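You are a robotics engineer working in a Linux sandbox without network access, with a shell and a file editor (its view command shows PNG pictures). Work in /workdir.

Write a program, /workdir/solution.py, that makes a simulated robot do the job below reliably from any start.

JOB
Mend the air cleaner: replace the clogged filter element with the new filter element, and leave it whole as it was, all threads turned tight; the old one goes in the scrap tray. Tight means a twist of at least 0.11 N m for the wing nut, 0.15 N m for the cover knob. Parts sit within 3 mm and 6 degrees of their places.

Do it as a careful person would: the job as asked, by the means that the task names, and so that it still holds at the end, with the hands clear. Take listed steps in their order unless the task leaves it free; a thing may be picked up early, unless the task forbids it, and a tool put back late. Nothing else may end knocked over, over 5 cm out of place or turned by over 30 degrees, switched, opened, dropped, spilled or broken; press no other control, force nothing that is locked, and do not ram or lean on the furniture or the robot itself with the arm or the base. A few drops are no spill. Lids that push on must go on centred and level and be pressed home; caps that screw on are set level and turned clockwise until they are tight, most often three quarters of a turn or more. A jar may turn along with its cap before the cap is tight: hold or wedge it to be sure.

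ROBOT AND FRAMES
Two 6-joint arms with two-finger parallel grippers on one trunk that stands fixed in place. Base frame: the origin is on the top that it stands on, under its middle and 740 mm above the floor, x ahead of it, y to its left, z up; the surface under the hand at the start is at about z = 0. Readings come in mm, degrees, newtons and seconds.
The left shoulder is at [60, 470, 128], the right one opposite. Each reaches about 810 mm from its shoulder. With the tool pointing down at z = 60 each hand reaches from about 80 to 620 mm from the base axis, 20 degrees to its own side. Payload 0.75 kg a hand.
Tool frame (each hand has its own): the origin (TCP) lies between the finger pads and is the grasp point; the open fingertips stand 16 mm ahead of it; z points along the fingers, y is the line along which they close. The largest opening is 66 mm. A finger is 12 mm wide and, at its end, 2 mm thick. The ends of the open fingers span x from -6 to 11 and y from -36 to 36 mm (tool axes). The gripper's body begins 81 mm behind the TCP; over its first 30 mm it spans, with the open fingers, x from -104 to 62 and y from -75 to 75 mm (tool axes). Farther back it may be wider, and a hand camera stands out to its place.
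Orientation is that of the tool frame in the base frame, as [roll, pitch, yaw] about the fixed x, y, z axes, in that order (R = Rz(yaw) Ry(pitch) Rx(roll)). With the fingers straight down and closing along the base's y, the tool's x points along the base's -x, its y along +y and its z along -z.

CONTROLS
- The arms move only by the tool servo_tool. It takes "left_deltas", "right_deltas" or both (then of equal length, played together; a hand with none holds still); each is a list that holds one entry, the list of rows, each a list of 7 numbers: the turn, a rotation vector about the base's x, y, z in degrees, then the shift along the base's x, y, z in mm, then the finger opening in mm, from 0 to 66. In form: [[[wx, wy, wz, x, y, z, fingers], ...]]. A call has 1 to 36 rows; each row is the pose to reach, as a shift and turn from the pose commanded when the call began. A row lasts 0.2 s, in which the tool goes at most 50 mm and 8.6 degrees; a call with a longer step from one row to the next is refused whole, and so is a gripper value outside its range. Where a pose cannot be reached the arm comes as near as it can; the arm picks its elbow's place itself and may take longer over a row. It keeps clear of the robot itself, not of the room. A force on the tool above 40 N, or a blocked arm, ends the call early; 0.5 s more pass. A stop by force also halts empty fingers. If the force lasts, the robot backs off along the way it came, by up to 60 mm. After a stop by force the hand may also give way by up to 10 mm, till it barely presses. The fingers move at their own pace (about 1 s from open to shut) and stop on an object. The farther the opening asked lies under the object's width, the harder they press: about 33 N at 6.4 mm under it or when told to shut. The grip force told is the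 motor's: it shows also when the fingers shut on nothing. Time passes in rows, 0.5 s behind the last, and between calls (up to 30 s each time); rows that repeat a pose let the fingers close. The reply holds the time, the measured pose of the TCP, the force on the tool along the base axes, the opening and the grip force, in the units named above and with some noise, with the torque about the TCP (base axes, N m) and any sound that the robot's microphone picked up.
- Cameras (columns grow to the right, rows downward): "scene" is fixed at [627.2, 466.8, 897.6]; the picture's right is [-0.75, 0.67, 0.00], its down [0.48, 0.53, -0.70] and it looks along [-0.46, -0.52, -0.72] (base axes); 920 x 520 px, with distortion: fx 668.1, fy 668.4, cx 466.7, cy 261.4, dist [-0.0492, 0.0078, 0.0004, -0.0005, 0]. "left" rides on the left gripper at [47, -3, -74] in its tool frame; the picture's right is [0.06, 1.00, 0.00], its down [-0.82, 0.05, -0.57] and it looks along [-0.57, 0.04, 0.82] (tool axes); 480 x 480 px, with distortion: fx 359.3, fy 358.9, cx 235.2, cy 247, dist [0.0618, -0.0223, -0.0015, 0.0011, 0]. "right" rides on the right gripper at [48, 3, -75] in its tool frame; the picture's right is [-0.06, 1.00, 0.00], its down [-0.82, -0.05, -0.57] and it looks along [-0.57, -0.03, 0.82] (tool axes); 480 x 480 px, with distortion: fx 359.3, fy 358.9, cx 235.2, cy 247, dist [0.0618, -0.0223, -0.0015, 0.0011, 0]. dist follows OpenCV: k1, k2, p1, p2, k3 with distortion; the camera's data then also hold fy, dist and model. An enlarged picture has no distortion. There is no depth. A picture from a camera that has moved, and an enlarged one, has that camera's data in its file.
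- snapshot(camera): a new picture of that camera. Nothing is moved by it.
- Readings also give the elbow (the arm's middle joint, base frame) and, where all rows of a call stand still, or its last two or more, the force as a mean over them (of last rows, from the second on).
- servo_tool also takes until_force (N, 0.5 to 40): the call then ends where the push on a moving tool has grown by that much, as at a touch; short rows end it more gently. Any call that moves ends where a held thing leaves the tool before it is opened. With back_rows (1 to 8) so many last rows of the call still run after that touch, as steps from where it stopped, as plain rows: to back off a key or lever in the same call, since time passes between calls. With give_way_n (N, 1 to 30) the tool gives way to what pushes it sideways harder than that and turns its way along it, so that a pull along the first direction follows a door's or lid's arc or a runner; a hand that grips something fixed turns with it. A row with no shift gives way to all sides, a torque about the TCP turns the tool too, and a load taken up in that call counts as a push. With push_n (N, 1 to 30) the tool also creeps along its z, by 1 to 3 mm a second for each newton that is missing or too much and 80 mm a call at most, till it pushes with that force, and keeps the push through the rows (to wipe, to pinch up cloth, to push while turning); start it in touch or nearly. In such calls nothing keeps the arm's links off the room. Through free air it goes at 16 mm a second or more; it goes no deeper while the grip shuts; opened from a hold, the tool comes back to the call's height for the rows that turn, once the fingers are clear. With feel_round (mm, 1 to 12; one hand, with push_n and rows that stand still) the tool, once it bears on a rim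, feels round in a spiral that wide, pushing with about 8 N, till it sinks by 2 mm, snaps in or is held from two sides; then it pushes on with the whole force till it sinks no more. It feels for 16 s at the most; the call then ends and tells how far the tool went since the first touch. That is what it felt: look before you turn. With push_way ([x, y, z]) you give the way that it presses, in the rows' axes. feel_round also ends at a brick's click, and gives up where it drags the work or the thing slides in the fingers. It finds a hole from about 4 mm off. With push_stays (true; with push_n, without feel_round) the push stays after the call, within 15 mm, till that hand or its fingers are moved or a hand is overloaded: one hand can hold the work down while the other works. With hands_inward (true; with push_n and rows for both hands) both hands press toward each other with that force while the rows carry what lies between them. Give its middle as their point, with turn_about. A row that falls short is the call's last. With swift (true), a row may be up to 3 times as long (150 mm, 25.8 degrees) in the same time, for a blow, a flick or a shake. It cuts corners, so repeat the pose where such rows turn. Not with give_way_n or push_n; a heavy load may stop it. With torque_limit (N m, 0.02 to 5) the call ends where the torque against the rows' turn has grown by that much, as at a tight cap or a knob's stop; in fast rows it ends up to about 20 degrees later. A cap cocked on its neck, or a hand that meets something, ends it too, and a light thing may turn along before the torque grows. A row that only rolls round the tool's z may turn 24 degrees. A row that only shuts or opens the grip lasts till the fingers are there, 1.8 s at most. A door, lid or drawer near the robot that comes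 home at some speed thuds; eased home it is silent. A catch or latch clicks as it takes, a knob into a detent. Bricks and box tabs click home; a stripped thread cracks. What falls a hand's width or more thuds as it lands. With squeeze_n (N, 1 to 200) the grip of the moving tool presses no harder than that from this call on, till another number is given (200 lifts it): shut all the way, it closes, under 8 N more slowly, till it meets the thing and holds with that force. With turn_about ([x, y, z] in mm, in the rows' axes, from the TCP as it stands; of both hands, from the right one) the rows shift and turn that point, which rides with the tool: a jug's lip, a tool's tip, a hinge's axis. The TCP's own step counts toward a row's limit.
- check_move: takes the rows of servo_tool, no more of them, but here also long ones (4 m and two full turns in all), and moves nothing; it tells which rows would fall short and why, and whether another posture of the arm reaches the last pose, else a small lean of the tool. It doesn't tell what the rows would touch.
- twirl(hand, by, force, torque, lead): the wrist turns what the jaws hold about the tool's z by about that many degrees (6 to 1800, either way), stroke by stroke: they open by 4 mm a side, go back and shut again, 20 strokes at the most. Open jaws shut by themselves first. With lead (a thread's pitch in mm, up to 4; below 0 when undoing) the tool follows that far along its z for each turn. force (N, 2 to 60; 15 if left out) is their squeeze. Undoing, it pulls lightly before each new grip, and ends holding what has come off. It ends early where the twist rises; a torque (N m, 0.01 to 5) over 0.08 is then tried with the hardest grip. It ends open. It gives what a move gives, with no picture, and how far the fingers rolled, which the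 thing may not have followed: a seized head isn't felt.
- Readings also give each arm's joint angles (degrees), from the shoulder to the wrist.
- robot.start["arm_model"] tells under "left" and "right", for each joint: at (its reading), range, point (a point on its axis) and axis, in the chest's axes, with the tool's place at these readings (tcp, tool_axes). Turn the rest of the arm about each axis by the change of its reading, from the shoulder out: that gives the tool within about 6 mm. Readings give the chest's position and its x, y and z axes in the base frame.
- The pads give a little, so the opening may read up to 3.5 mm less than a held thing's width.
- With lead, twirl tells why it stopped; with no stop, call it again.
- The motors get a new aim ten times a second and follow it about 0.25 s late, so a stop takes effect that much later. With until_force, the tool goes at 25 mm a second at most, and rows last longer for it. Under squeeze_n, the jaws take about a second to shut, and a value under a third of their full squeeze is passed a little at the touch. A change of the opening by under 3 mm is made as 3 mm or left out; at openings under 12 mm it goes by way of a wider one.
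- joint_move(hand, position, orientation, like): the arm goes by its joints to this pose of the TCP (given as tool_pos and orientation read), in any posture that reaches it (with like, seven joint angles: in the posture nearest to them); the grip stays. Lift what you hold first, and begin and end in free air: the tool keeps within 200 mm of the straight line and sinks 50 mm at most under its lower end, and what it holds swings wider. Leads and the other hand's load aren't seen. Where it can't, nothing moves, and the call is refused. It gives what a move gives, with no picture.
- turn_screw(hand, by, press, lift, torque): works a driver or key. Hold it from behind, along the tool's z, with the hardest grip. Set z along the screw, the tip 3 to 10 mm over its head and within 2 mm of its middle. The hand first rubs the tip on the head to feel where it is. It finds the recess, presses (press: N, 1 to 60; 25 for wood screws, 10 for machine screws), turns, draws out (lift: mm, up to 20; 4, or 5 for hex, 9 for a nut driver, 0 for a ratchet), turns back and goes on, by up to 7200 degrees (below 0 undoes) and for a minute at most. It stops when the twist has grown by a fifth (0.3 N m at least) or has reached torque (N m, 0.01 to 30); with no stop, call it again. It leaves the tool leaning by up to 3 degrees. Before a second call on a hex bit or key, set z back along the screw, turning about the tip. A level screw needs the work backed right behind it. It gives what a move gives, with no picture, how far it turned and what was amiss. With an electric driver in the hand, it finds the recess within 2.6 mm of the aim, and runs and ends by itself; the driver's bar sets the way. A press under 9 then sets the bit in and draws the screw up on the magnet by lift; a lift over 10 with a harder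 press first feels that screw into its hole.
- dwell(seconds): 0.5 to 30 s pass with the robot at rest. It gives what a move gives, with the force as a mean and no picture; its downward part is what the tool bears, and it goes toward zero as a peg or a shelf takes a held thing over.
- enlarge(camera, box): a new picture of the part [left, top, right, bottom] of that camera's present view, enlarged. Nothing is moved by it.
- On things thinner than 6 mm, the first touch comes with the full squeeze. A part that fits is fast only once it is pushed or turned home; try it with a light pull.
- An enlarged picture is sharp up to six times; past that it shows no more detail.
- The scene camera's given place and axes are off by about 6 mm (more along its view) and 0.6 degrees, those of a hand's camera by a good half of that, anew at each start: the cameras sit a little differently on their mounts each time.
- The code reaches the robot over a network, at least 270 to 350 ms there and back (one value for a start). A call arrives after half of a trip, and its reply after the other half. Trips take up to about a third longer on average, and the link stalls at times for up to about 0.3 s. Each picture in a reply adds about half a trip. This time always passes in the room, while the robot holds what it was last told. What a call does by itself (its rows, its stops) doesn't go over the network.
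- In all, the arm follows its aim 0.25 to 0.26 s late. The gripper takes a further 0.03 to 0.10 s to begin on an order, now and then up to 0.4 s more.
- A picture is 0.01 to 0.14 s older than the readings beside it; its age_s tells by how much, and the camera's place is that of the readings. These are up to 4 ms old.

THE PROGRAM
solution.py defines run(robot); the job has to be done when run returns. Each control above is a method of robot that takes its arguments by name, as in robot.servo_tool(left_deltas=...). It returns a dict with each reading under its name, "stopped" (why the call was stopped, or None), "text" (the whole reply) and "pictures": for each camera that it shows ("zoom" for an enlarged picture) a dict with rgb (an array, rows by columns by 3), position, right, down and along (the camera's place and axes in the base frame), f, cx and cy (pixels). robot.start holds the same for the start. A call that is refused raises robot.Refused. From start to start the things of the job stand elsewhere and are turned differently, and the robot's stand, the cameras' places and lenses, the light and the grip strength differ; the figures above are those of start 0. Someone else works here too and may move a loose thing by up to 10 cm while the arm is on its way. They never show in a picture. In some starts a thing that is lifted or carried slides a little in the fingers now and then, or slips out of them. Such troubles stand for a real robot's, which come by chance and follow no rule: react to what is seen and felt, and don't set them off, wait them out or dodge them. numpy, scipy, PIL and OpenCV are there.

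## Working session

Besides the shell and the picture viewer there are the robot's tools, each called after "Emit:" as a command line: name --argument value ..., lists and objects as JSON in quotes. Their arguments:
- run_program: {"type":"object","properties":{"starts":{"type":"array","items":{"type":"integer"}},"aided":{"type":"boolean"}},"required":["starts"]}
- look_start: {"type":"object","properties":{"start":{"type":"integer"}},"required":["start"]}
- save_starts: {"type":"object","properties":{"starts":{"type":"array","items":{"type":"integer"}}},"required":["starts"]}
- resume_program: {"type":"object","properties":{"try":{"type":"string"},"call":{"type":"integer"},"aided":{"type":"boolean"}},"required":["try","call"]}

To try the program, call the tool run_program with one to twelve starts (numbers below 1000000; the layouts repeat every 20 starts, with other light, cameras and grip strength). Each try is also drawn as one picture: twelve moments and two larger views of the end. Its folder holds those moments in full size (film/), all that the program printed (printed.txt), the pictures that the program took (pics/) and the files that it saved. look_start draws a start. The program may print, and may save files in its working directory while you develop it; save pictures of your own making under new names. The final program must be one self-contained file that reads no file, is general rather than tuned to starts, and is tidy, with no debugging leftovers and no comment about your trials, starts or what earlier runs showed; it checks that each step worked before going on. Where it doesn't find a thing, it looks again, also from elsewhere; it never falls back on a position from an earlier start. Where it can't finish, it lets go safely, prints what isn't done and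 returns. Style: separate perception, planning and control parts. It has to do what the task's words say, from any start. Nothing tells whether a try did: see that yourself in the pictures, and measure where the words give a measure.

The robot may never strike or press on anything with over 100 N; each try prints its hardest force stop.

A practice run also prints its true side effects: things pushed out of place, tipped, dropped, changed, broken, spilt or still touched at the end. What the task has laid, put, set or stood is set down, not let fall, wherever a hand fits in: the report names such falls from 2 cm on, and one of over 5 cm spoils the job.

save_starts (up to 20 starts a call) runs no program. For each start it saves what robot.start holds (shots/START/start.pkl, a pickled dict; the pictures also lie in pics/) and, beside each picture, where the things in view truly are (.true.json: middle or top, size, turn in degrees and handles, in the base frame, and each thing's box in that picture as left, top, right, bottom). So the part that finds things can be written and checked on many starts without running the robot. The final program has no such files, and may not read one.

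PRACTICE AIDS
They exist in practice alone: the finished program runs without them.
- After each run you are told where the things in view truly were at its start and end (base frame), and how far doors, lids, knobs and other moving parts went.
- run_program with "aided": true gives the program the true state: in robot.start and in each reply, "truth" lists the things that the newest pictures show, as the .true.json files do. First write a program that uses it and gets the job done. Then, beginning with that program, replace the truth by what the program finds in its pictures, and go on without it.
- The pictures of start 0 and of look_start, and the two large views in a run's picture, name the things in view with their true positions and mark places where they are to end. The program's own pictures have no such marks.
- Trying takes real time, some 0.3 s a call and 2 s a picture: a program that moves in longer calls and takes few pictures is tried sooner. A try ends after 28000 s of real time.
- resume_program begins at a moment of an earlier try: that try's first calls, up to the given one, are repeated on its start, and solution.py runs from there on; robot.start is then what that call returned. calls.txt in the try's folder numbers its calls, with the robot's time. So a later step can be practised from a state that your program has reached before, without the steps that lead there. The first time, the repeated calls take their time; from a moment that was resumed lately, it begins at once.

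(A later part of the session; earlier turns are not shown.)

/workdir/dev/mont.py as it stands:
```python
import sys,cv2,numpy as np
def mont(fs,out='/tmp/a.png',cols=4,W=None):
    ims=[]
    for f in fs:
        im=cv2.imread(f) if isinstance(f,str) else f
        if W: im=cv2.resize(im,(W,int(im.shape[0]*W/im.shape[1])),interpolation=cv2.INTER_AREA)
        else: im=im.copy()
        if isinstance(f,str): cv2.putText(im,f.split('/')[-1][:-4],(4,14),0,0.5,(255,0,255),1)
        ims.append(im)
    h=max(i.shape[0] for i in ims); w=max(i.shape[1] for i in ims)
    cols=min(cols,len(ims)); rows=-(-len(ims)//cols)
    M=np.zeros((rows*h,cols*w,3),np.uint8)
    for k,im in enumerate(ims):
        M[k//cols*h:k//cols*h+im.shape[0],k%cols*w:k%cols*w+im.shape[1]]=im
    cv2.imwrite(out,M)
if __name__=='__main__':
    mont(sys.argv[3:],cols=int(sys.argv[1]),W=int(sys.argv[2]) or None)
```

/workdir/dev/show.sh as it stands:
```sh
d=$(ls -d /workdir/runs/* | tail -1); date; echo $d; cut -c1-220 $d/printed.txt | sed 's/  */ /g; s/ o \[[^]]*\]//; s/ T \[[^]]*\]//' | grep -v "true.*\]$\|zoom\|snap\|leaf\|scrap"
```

```bash
cd /workdir; bash dev/show.sh | grep -v "glide\|back" | head -70; d=$(ls -d runs/* | tail -1);  grep want $d/printed.txt | sed 's/  */ /g' | awk 'NR%2==0'; python3 dev/mont.py 6 320 $(ls $d/pics/*.png | tail -23)
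```

```text
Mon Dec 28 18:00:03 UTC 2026
/workdir/runs/012_start4
2 grip 50 t 391.3 p [179.2 14.9 122.2] F [0.3 0.8 0.7] w 49.8 0.0 
3 mv [179.7 23.5 143.8] t 392.4 p [179.6 15.1 139.9] F [-1.9 3.4 -4.3] w 49.8 0.0 
4 mv [179.7 23.5 143.8] t 395.6 p [179.3 13.2 139.8] F [ 2.4 -13.2 0.8] w 49.8 0.0 
5 dith [0 0 0] [0 0 0] t 398.7 p [179.4 15. 142.1] F [ 1.3 -4.5 -0.8] w 49.8 0.0 
6 mv [180. 20. 133.5] t 401.9 p [179.1 12.9 142.3] F [-2.2 8.6 -1. ] w 49.8 0.1 
7 mv [180. 20. 119.5] t 403.1 p [179.6 9.9 133.1] F [ 1. -2.1 2.6] w 49.8 0.0 
11 grip 0 t 407.9 p [178.4 12.7 104.4] F [ 0.8 -1. 5.1] w 15.4 23.0 
12 turn t 410.5 p [177.7 11.1 105.3] F [ 0. 5. -0.5] w 15.3 22.6 
14 grip 0 t 415.5 p [178.2 13.5 102.8] F [-0.7 7. -0.7] w 14.7 22.9 
15 turn t 418.2 p [177.5 9.4 104.4] F [ 0.1 2.8 -0.6] w 14.5 23.4 
17 grip 0 t 423.1 p [178.5 13.9 102.8] F [-1.1 8.2 -0.6] w 14.3 23.1 
18 turn t 425.7 p [177.4 9. 104.2] F [-0.6 2.4 0.1] w 14.5 23.1 
19 mv [178.4 21.2 109.4] t 426.8 p [177.6 11.3 109.2] F [ -0.8 3.6 -13.6] w 14.9 22.6 
 TRUE wing nut [180.0, 20.0, 97.0] [38.0, 16.0, 18.0] 67.0 0 [88.0, 106.0]
21 mv [178.4 21.2 144.4] t 429.1 p [178.6 15.5 123.6] F [ -0.8 8.7 -36.8] w 6.0 23.1 
23 mv [178.4 21.2 144.4] t 432.9 p [185.5 11.6 124.4] F [ 5.7 -16.3 -28.5] w 5.7 23.3 
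24 mv [178.4 21.2 144.4] t 436.1 p [179.9 10.9 132.4] F [ -0.8 4. -31. ] w 5.5 22.7 
 TRUE sealing washer [181.0, 20.0, 76.0] [28.0, 28.0, 8.0] -61.0 0 [72.0, 80.0]
 TRUE wide washer [180.0, 19.0, 82.0] [35.0, 35.0, 4.0] -60.0 0 [80.0, 84.0]
 TRUE wing nut [180.0, 20.0, 97.0] [38.0, 16.0, 18.0] 94.0 0 [88.0, 106.0]
27 mv [240. 170. 147.9] t 438.5 p [188.4 25.5 140.4] F [-1.7 8. -0.3] w 0.0 16.3 stopped in row 2 (left hand): the force on the tool passed its limit at 40 N (the readings ar
28 mv [240. 170. 41.5] t 440.5 p [230.2 148.2 37.5] F [ 4.4 -9.3 -2.1] w 0.0 15.9 
29 mv [240. 170. 27.5] t 441.8 p [230.7 147.3 31.1] F [-0.1 -1.8 3.6] w 0.0 16.3 
31 grip 50 t 444.9 p [238.9 161.2 18.7] F [-0.4 -0.6 2.5] w 49.6 0.1 
 TRUE wing nut [180.0, 20.0, 97.0] [38.0, 16.0, 18.0] 96.0 0 [88.0, 106.0]
33 mv [248.8 184.1 165.9] t 447.3 p [240. 162.6 156.7] F [ 0.8 -0.4 -5.5] w 49.6 0.0 
34 mv [180. 20. 126.] t 449.6 p [169.4 -0.3 121.9] F [-3.1 13. -4.9] w 49.6 0.1 
35 mv [180. 20. 112.] t 450.9 p [170.1 -3.6 113.5] F [ 0.8 -2.4 4.8] w 49.6 0.0 
40 grip 0 t 455.8 p [178.9 11. 100.1] F [ 3.1 -14.4 -0.1] w 33.8 22.9 
42 mv [188.5 33.3 166.3] t 458.2 p [178.7 13.5 117.2] F [ 1.1 -4.7 10.2] w 5.3 22.9 stopped in row 5 (left hand): the held thing left the tool; the commanded pose is now the mea
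 TRUE sealing washer [181.0, 20.0, 76.0] [28.0, 28.0, 8.0] -60.0 0 [72.0, 80.0]
 TRUE wide washer [179.0, 20.0, 82.0] [35.0, 35.0, 4.0] -42.0 0 [80.0, 84.0]
45 mv [230. 240. 117.2] t 460.6 p [179.4 25.4 115.4] F [-6.2 27.1 0.2] w 2.5 23.0 stopped in row 3 (left hand): the force on the tool passed its limit at 40 N (the readings
46 mv [230. 240. 40.] t 462.7 p [198.9 103.5 85. ] F [-0.2 0.4 0.2] w 0.0 13.7 stopped in row 4 (left hand): the held thing left the tool; the commanded pose is now the mea
47 mv [230. 240. 26.] t 467.7 p [229.4 229.9 30.2] F [ 5.4 -7.9 -1.3] w 0.0 14.3 
49 grip 50 t 470.7 p [230.4 231.9 22.7] F [-1.5 1.9 2.4] w 50.3 0.1 
 TRUE wide washer [179.0, 20.0, 82.0] [35.0, 35.0, 4.0] -42.0 0 [80.0, 84.0]
51 mv [230.1 241.5 163.8] t 473.0 p [229.5 233.1 163.4] F [ 0.9 0.5 -4.8] w 50.4 0.1 
52 mv [180. 20. 120.] t 475.5 p [180.2 12.2 122.3] F [-2.8 11.5 -3. ] w 50.4 0.1 
53 mv [180. 20. 106.] t 476.8 p [180.7 8.6 112.6] F [ 0.4 -1.1 4.6] w 50.4 0.1 
57 grip 0 t 481.2 p [178.8 13.2 92.9] F [-1. 4. 2.1] w 33.0 23.0 
59 mv [179. 21.4 151.1] t 484.2 p [179.1 19.2 112.1] F [-1. 2.6 -0.7] w 10.4 22.2 stopped in row 8 (left hand): the held thing left the tool; the commanded pose is now the
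 TRUE sealing washer [181.0, 20.0, 76.0] [28.0, 28.0, 8.0] -60.0 0 [72.0, 80.0]
 TRUE wide washer [179.0, 20.0, 82.0] [35.0, 35.0, 4.0] -37.0 0 [80.0, 84.0]
62 mv [230. 310. 112.1] t 487.4 p [195.3 108.8 111.7] F [ 0.8 -2.9 0.7] w 0.0 17.9 stopped in row 4 (left hand): the held thing left the tool; the commanded pose is now the mea
63 mv [230. 310. 42.] t 489.6 p [227.4 299.1 48.2] F [ 5.9 -5.5 -1.2] w 0.0 18.1 
64 mv [230. 310. 28.] t 490.8 p [229.2 298.9 37.9] F [ 0.3 -1.3 4.8] w 0.0 18.1 
66 grip 66 t 494.0 p [229.4 302. 19.1] F [ 2.3 -2.3 2. ] w 66.0 0.1 
 TRUE sealing washer [181.0, 20.0, 76.0] [28.0, 28.0, 8.0] -60.0 0 [72.0, 80.0]
68 mv [230.3 312.5 160.1] t 496.3 p [228.5 304.8 161.1] F [ 0.7 0.1 -4.6] w 66.0 0.0 
69 mv [180. 20. 96.] t 499.4 p [177.9 14.1 98.1] F [-2.6 12.3 -2.3] w 66.0 0.1 
70 mv [180. 20. 82.] t 500.7 p [178.6 10.8 90.1] F [ 0.3 -2.3 4.9] w 66.0 0.2 
75 grip 0 t 506.1 p [179.8 12. 67.9] F [-0.5 -1.1 3.6] w 57.4 6.7 
78 mv [181.1 21.6 112.1] t 509.8 p [179.5 13.4 102.1] F [ 0.5 -1. -6.2] w 57.4 6.8 
 TRUE foam sleeve [181.0, 22.0, 78.0] [96.0, 58.0, 34.0] -90.0 2 [59.0, 96.0]
 TRUE clogged filter element [180.0, 21.0, 49.0] [83.0, 45.0, 46.0] -90.0 0 [26.0, 72.0]
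80 mv [181.1 21.6 172.1] t 512.8 p [180.9 12.9 161.6] F [ 1. -1.6 -5.5] w 57.4 6.4 
 TRUE foam sleeve [181.0, 20.0, 138.0] [96.0, 58.0, 34.0] -90.0 2 [119.0, 156.0]
 TRUE clogged filter element [180.0, 21.0, 49.0] [83.0, 45.0, 46.0] -90.0 0 [26.0, 72.0]
 true [179.8 21.3 102.7] want [180. 20. 103.5]
 true [180.9 21.7 88.7] want [180. 20. 102.]
 true [231.2 240.6 19.5] want [230. 240. 14.5]
 true [178.6 22.6 89.6] want [180. 20. 90.]
 true [179.8 19. 71.3] want [180. 20. 72.]
```

View /tmp/a.png

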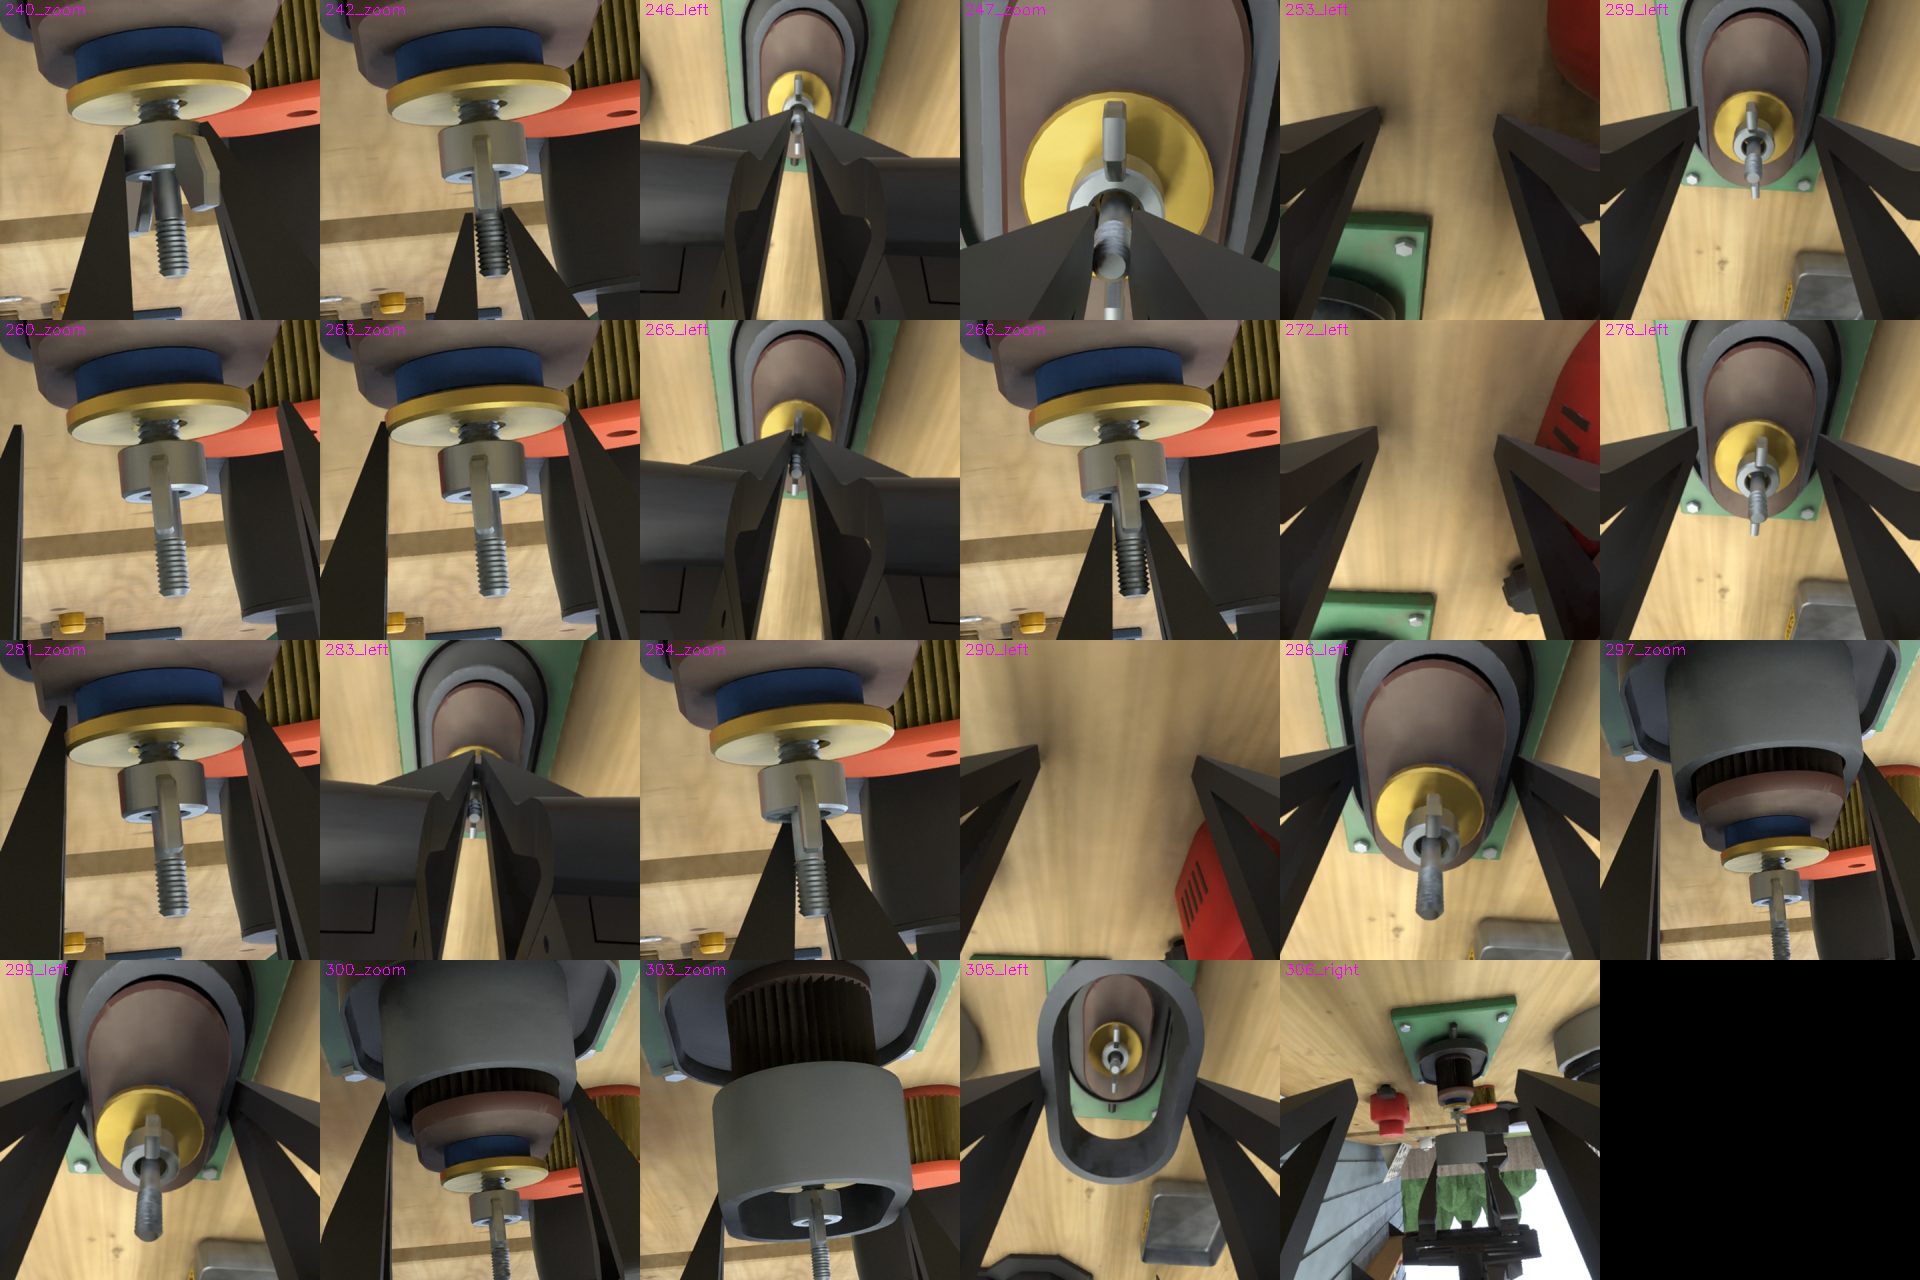

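```bash
cd /workdir; ls; ls dev runs
```

```text
dev
pics
runs
shots
solution.py
start0
dev:
e.py
e1.py
e2.py
geo.py
kin.py
lib0.py
mont.py
plate0.py
s4.py
show.sh

runs:
002_start5
003_start4
004_start4
005_start4
006_start4
007_start4
008_start4
009_start4
010_start4
011_start4
012_start4
```

```bash
cd /workdir; for f in dev/lib0.py dev/s4.py dev/e.py dev/geo.py dev/kin.py dev/show.sh dev/mont.py; do echo "=== $f"; cat $f; done
```

```text
=== dev/lib0.py
import numpy as np, pickle, time
from scipy.spatial.transform import Rotation as Rot
np.set_printoptions(precision=2, suppress=True, linewidth=200)
def down(h):
    h=np.radians(h); c,s=np.cos(h),np.sin(h)
    return np.array([[-c,-s,0],[-s,c,0],[0,0,-1.]])
LOG=[]
class A:
    def __init__(s,robot,side):
        s.r=robot; s.side=side; s.last=robot.start; s.w=s.last[side+'_width']
    def g(s,k): return np.array(s.last[s.side+'_'+k])
    @property
    def p(s): return s.g('tool_pos')
    @property
    def R(s): return Rot.from_euler('xyz',s.g('orientation'),degrees=True).as_matrix()
    def note(s,r,tag):
        LOG.append((tag,{k:v for k,v in r.items()}))
        if 'time' not in r:
            print(len(LOG),tag); return r
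        s.last=r
        print(len(LOG),tag,'t',r['time'],'p',s.p,'o',s.g('orientation'),'F',s.g('contact_force'),'T',s.g('torque'),'w',s.g('width'),s.g('grip_force'),r['stopped'] or '',list(r.get('pictures',{})) or '')
        return r
    def rel(s,d=(0,0,0),w=(0,0,0),width=None,n=None,hold=0,speed=30,tag='',**kw):
        d=np.array(d,float); w=np.array(w,float)
        if width is not None: s.w=width
        if n is None: n=int(max(1,np.ceil(np.linalg.norm(d)/speed),np.ceil(np.linalg.norm(w)/8)))
        rows=[[*(w*k/n),*(d*k/n),s.w] for k in range(1,n+1)]
        rows+= [rows[-1]]*hold
        rows=[[float(x) for x in r] for r in rows]
        return s.note(s.r.servo_tool(**{s.side+'_deltas':[rows]},**kw),f'rel {tag} {d} {w}')
    def go(s,p,R=None,it=1,tol=0.4,**kw):
        for i in range(it):
            d=np.array(p)-s.p
            w=np.zeros(3) if R is None else Rot.from_matrix(R@s.R.T).as_rotvec(degrees=True)
            if i and np.linalg.norm(d)<tol and np.linalg.norm(w)<tol: break
            s.rel(d,w,**kw)
    def snap(s,cam=None,tag=''):
        return s.note(s.r.snapshot(camera=cam or s.side),'snap '+tag)
    def zoom(s,box,cam=None,tag=''):
        return s.note(s.r.enlarge(camera=cam or s.side,box=[int(x) for x in box]),'zoom '+tag)
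    def zoom_at(s,X,half,tag=''):
        c=s.r.start.get('pictures',{}).get('scene') or SCENE
        v=np.array(X)-c['position']; z=v@c['along']
        u=c['cx']+c['f']*(v@c['right'])/z; t=c['cy']+c['f']*(v@c['down'])/z
        h=half*c['f']/z
        return s.zoom([u-h,t-h,u+h,t+h],'scene',tag)
def save():
    pickle.dump(LOG,open('log.pkl','wb'))
def truth(r,name):
    for t in r.get('truth',[]):
        if t['name']==name: return t
IDX=[0,1,3,4,5,6]
def jac(robot,side,r):
    m=robot.start['arm_model'][side] if 'arm_model' in robot.start else MODEL[side]
    at=np.array(m['at'])[IDX]; pt=np.array(m['point'])[IDX]; ax=np.array(m['axis'])[IDX]; q=np.array(r[side+'_joint angles'])[IDX]
    R=np.eye(3);t=np.zeros(3);A_=[];P=[]
    for a,p,d in zip(ax,pt,np.radians(q-at)):
        A_.append(R@a);P.append(R@p+t)
        Q=Rot.from_rotvec(a*d).as_matrix(); t=t+R@(p-Q@p); R=R@Q
    p=R@np.array(m['tcp'])+t; A_=np.array(A_);P=np.array(P)
    return np.r_[A_.T,np.cross(A_,p-P).T*np.pi/180]
def dith(a,d=(0,0,0),w=(0,0,0),amp=(0.35,1.1,-1.4,0.5,0.8,0.4),n=10,rep=1,lo=0.3,tag=''):
    J=jac(a.r,a.side,a.last); v=J@np.array(amp); b=np.r_[w,d].astype(float)
    rows=[]
    for k in range(n): rows+=[b+v*(-1)**k*(1-(1-lo)*k/(n-1))]*rep
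    rows+=[b]
    return a.note(a.r.servo_tool(**{a.side+'_deltas':[[[float(x) for x in r]+[a.w] for r in rows]]}),f'dith {tag} {np.array(d)} {np.array(w)}')
def pitched(h,t):
    R=down(h); return Rot.from_rotvec(-R[:,1]*t,degrees=True).as_matrix()@R
=== dev/s4.py
MODEL={'left': {'at': [60.3, 17.86, 0.01, 51.13, 0.13, 111.9, 60.03], 'range': [[-175.0, 175.0], [-104.0, 70.0], [0.0, 0.0], [2.0, 178.0], [-175.0, 175.0], [-105.0, 126.0], [-175.0, 175.0]], 'point': [[60.0, 470.0, -48.0], [60.0, 470.0, 0.0], [60.0, 470.0, 0.0], [133.7, 340.8, 267.3], [226.2, 178.6, 339.0], [272.5, 97.6, 374.8], [271.5, 98.9, 270.1]], 'axis': [[0.0, 0.0, -1.0], [0.8686, 0.4955, 0.0], [0.0, 0.0, 0.0], [0.8686, 0.4955, 0.0], [-0.4626, 0.8109, -0.3584], [0.869, 0.4948, -0.0021], [0.0096, -0.0126, 0.9999]], 'slides': [False, False, False, False, False, False, False], 'tcp': [270.6, 100.1, 175.1], 'tool_axes': [[-1.0, 0.0047, 0.0089], [0.0048, 0.9999, 0.0126], [-0.0088, 0.0126, -0.9999]]}, 'right': {'at': [60.59, 18.53, 0.0, 54.57, 0.08, 107.82, 60.25], 'range': [[-175.0, 175.0], [-104.0, 70.0], [0.0, 0.0], [2.0, 178.0], [-175.0, 175.0], [-105.0, 126.0], [-175.0, 175.0]], 'point': [[60.0, -470.0, -48.0], [60.0, -470.0, 0.0], [60.0, -470.0, 0.0], [134.6, -337.8, 265.5], [228.5, -171.1, 323.7], [275.5, -87.7, 352.7], [274.6, -89.1, 248.0]], 'axis': [[0.0, 0.0, 1.0], [-0.8711, 0.4911, 0.0], [0.0, 0.0, 0.0], [-0.8711, 0.4911, 0.0], [0.4699, 0.8335, 0.2906], [-0.8713, 0.4908, 0.0013], [-0.0091, -0.0135, -0.9999]], 'slides': [False, False, False, False, False, False, False], 'tcp': [273.8, -90.4, 153.0], 'tool_axes': [[-1.0, -0.0053, 0.0084], [-0.0054, 0.9999, -0.0134], [-0.0083, -0.0135, -0.9999]]}}
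SCENE={k:np.array(v) for k,v in {'position': [-205.1, 425.1, 844.1], 'right': [-0.7116, -0.7026, 0.0], 'down': [-0.558, 0.5652, -0.6076], 'along': [0.4269, -0.4324, -0.7943], 'f': 518.6, 'cx': 466.7, 'cy': 261.4, 'fy': 518.8, 'dist': [-0.0492, 0.0078, 0.0004, -0.0005, 0.0], 'model': 'radial', 'age_s': 0.061}.items()}

C=np.array([180,20,0.]); ER=Rot.from_rotvec([1.3,2.7,3.1],degrees=True).as_matrix(); EP=np.array([2.5,6.5,1.7])
AMP=(0.5,1.6,-2,0.8,1.2,0.6)
def tgo(a,p,h=-90,**kw): a.go(np.array(p)-EP,ER.T@down(h),**kw)
def fine(a,p,h=-90,it=2):
    for i in range(it):
        d=np.array(p)-EP-a.p; w=Rot.from_matrix(ER.T@down(h)@a.R.T).as_rotvec(degrees=True)
        if i==0: dith(a,amp=AMP,n=10); d=np.array(p)-EP-a.p; w=Rot.from_matrix(ER.T@down(h)@a.R.T).as_rotvec(degrees=True)
        else: dith(a,d,w,amp=AMP,n=10)
def tr(*names):
    for t in LOG[-1][1].get('truth',[]):
        if not names or any(n in t['name'] for n in names): print('   TRUE',t['name'],t.get('centre'),t['size'],t['yaw'],t.get('tilt'),t.get('foot_top_z'))
def txt(r): print('   TXT',[l for l in r['text'].split('\n') if not l.startswith(('left_','right_','chest','time'))])
def both(robot):
    r=robot.dwell(seconds=0.5); LOG.append(('dwell',r)); a=A.__new__(A); b=A.__new__(A)
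    for x,s in ((a,'left'),(b,'right')): x.r=robot; x.side=s; x.last=r; x.w=r[s+'_width'] if r[s+'_grip_force']<2 else 0
    return a,b
def rows(a,L,tag='rows',**kw):
    a.w=L[-1][6]
    return a.note(a.r.servo_tool(**{a.side+'_deltas':[[[float(x) for x in r] for r in L]]},**kw),tag)
def roll(a,ang,w=None,dz=0,step=22,pre=None,post=None,**kw):
    z=a.R[:,2]; n=int(np.ceil(abs(ang)/step)); w=a.w if w is None else w
    L=[[0]*6+[w]] if w!=a.w else []
    L+=[[*(z*ang*k/n),0,0,dz*k/n,w] for k in range(1,n+1)]
    if post is not None: L.append(L[-1][:6]+[post])
    return rows(a,L,f'roll {ang}',**kw)
EP=np.array([3.0,10.0,1.7])
def rv(R): return Rot.from_matrix(R).as_rotvec(degrees=True)
def RV(w): return Rot.from_rotvec(w,degrees=True).as_matrix()
def sync(a):
    dith(a,amp=AMP,n=10); a.cp=a.p; a.cR=a.R
def path(a,poses,tag,**kw):
    L=[[*rv(R@a.cR.T),*(p-a.cp),w] for p,R,w in poses]
    r=rows(a,L,tag,**kw)
    if r['stopped']: a.cp=a.p; a.cR=a.R
    else: a.cp,a.cR=poses[-1][0].copy(),poses[-1][1].copy()
    return r
def mv(a,p,h=None,speed=30,dit=False,w=None,**kw):
    p=np.array(p,float)-EP; R=a.cR if h is None else ER.T@down(h)
    d=p-a.cp; o=rv(R@a.cR.T); n=int(max(1,np.ceil(np.linalg.norm(d)/speed),np.ceil(np.linalg.norm(o)/8)))
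    w=a.w if w is None else w
    P=[(a.cp+d*k/n,RV(o*k/n)@a.cR,w) for k in range(1,n+1)]
    if dit:
        v=jac(a.r,a.side,a.last)@np.array(AMP)
        P+=[(p+v[3:]*s,RV(v[:3]*s)@R,w) for s in [(-1)**k*(1-.7*k/9) for k in range(10)]]+[(p,R,w)]
    r=path(a,P,f'mv {p+EP}',**kw); print('      true',a.p+EP); return r
def up(a,dz,**kw): return mv(a,a.cp+EP+[0,0,dz],**kw)
def grip(a,w,**kw): return path(a,[(a.cp,a.cR,w)],f'grip {w}',**kw)
def spin(ang,p,R,w,dz=0):
    n=int(np.ceil(abs(ang)/22)); return [(p+[0,0,dz*k/n],R@RV([0,0,ang*k/n]),w) for k in range(1,n+1)]
def stroke(a,ang,wo,dz=0,**kw):
    P=[(a.cp,a.cR,wo)] if a.w!=wo else []
    P+=spin(-ang,a.cp,a.cR,wo); p,R,_=P[-1]
    P+=[(p,R,wo),(p,R,0)]+spin(ang,p,R,0,dz)
    return path(a,P,'stroke',**kw)
def glide(a,p,h=None,gaps=(16,6,0),w=None):
    p=np.array(p,float); Rt=a.cR if h is None else ER.T@down(h)
    mv(a,p+[0,0,gaps[0]+14],h,w=w); mv(a,p+[0,0,gaps[0]],speed=7)
    for g in gaps[1:]:
        lag=a.cp-a.p; lR=a.cR@a.R.T
        t=p+[0,0,g]-EP+lag; R=lR@Rt; d=t-a.cp; o=rv(R@a.cR.T)
        path(a,[(a.cp+d*k/2,RV(o*k/2)@a.cR,a.w) for k in (1,2)],'glide'); print('      true',a.p+EP,'want',p+[0,0,g])
def park(a,K,z,wo,name):
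    K=np.array(K,float); mv(a,[*K,a.cp[2]]); glide(a,[*K,z],-90,gaps=(10,-1.5)); grip(a,wo); a.snap(); tr(name); up(a,150)
=== dev/e.py
EP=np.array([0.5,8.6,-3.5])
def run(robot):
    try:
        a,b=both(robot)
        a.cp=a.p; a.cR=a.R
        grip(a,50); up(a,25); mv(a,a.cp+EP,0); sync(a)
        glide(a,C+[0,0,103.5],-90); a.snap(); 
        for k in range(16):
            grip(a,0)
            path(a,spin(-180,a.cp,a.cR,0,0.6),'turn')
            z0=a.p[2]
            if k>=2:
                up(a,15); dz=a.p[2]-z0
                b.zoom([230,200,300,270]); tr('wing')
                if dz>3: break
                up(a,-15)
            path(a,[(a.cp,a.cR,50)]+spin(180,a.cp,a.cR,50),'back')
        up(a,35,speed=8); b.zoom([230,200,300,270]); mv(a,a.cp+EP,0); mv(a,a.cp+EP,-90); a.snap(); a.zoom([160,60,320,220]); tr('wing','washer')
        park(a,[240,170],17.5,50,'wing')
        glide(a,C+[0,0,96],-90); a.snap(); b.zoom([230,200,300,270]); grip(a,0); b.zoom([230,200,300,270]); up(a,55,speed=6); a.snap(); b.zoom([230,200,300,270]); tr('washer')
        park(a,[230,240],16,50,'wide')
        glide(a,C+[0,0,90],-90); a.snap(); grip(a,0); b.zoom([230,200,300,270]); up(a,62,speed=6); a.snap(); b.zoom([230,200,300,270]); tr('washer')
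        park(a,[230,310],18,66,'seal')
        glide(a,C+[0,0,66],-90); a.snap(); b.zoom([200,140,320,260]); grip(a,0,squeeze_n=8); a.snap(); b.zoom([200,140,320,260]); up(a,50,speed=6);  b.zoom([200,140,320,260]); tr('foam','clog'); up(a,60,speed=8); a.snap(); b.snap(); tr('foam','clog')
    finally: save()
=== dev/geo.py
import numpy as np, cv2, json, pickle
from scipy.spatial.transform import Rotation as Rot
from scipy.optimize import least_squares
np.set_printoptions(precision=2, suppress=True, linewidth=200)
def load(f):
    d=json.load(open(f[:-4]+'.json')); d={k:(np.array(v) if isinstance(v,list) else v) for k,v in d.items()}
    d['rgb']=cv2.imread(f)[:,:,::-1].copy(); return d
def KD(c):
    return np.array([[c['f'],0,c['cx']],[0,c.get('fy',c['f']),c['cy']],[0,0,1.]]), np.array(c.get('dist',[0]*5),float)
def RC(c):
    return Rot.from_matrix(np.array([c['right'],c['down'],c['along']]).T).as_matrix()
def proj(c,X,R=None,p=None):
    R=RC(c) if R is None else R; p=c['position'] if p is None else p
    K,D=KD(c); Y=(np.atleast_2d(X)-p)@R
    return cv2.projectPoints(Y.astype(float),np.zeros(3),np.zeros(3),K,D)[0][:,0]
def back(c,uv,z,R=None,p=None):
    R=RC(c) if R is None else R; p=c['position'] if p is None else p
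    K,D=KD(c); n=cv2.undistortPoints(np.array(uv,float).reshape(-1,1,2),K,D)[:,0]
    d=np.c_[n,np.ones(len(n))]@R.T
    return p+d*((z-p[2])/d[:,2])[:,None]
=== dev/kin.py
from geo import *
IDX=[0,1,3,4,5,6]
class Kin:
    def __init__(s,start,side):
        m=start['arm_model'][side]; s.at=np.array(m['at'])[IDX]; s.pt=np.array(m['point'])[IDX]+[0,0,128]; s.ax=np.array(m['axis'])[IDX]
        s.ax/=np.linalg.norm(s.ax,axis=1)[:,None]
        s.p=np.array(m['tcp'])+[0,0,128]; s.R=Rot.from_matrix(np.array(m['tool_axes']).T).as_matrix()
    def fk(s,q):
        R=np.eye(3);t=np.zeros(3);A=[];P=[]
        for a,p,d in zip(s.ax,s.pt,np.radians(q-s.at)):
            A.append(R@a);P.append(R@p+t)
            Q=Rot.from_rotvec(a*d).as_matrix(); t=t+R@(p-Q@p); R=R@Q
        p=R@s.p+t; A=np.array(A);P=np.array(P)
        J=np.r_[np.cross(A,p-P).T*np.pi/180,A.T]
        return p,R@s.R,J
    def ik(s,p,R,q):
        for _ in range(20):
            p1,R1,J=s.fk(q); q=q+np.linalg.solve(J,np.r_[p-p1,Rot.from_matrix(R@R1.T).as_rotvec(degrees=True)])
        return q
=== dev/show.sh
d=$(ls -d /workdir/runs/* | tail -1); date; echo $d; cut -c1-220 $d/printed.txt | sed 's/  */ /g; s/ o \[[^]]*\]//; s/ T \[[^]]*\]//' | grep -v "true.*\]$\|zoom\|snap\|leaf\|scrap"
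=== dev/mont.py
import sys,cv2,numpy as np
def mont(fs,out='/tmp/a.png',cols=4,W=None):
    ims=[]
    for f in fs:
        im=cv2.imread(f) if isinstance(f,str) else f
        if W: im=cv2.resize(im,(W,int(im.shape[0]*W/im.shape[1])),interpolation=cv2.INTER_AREA)
        else: im=im.copy()
        if isinstance(f,str): cv2.putText(im,f.split('/')[-1][:-4],(4,14),0,0.5,(255,0,255),1)
        ims.append(im)
    h=max(i.shape[0] for i in ims); w=max(i.shape[1] for i in ims)
    cols=min(cols,len(ims)); rows=-(-len(ims)//cols)
    M=np.zeros((rows*h,cols*w,3),np.uint8)
    for k,im in enumerate(ims):
        M[k//cols*h:k//cols*h+im.shape[0],k%cols*w:k%cols*w+im.shape[1]]=im
    cv2.imwrite(out,M)
if __name__=='__main__':
    mont(sys.argv[3:],cols=int(sys.argv[1]),W=int(sys.argv[2]) or None)
```

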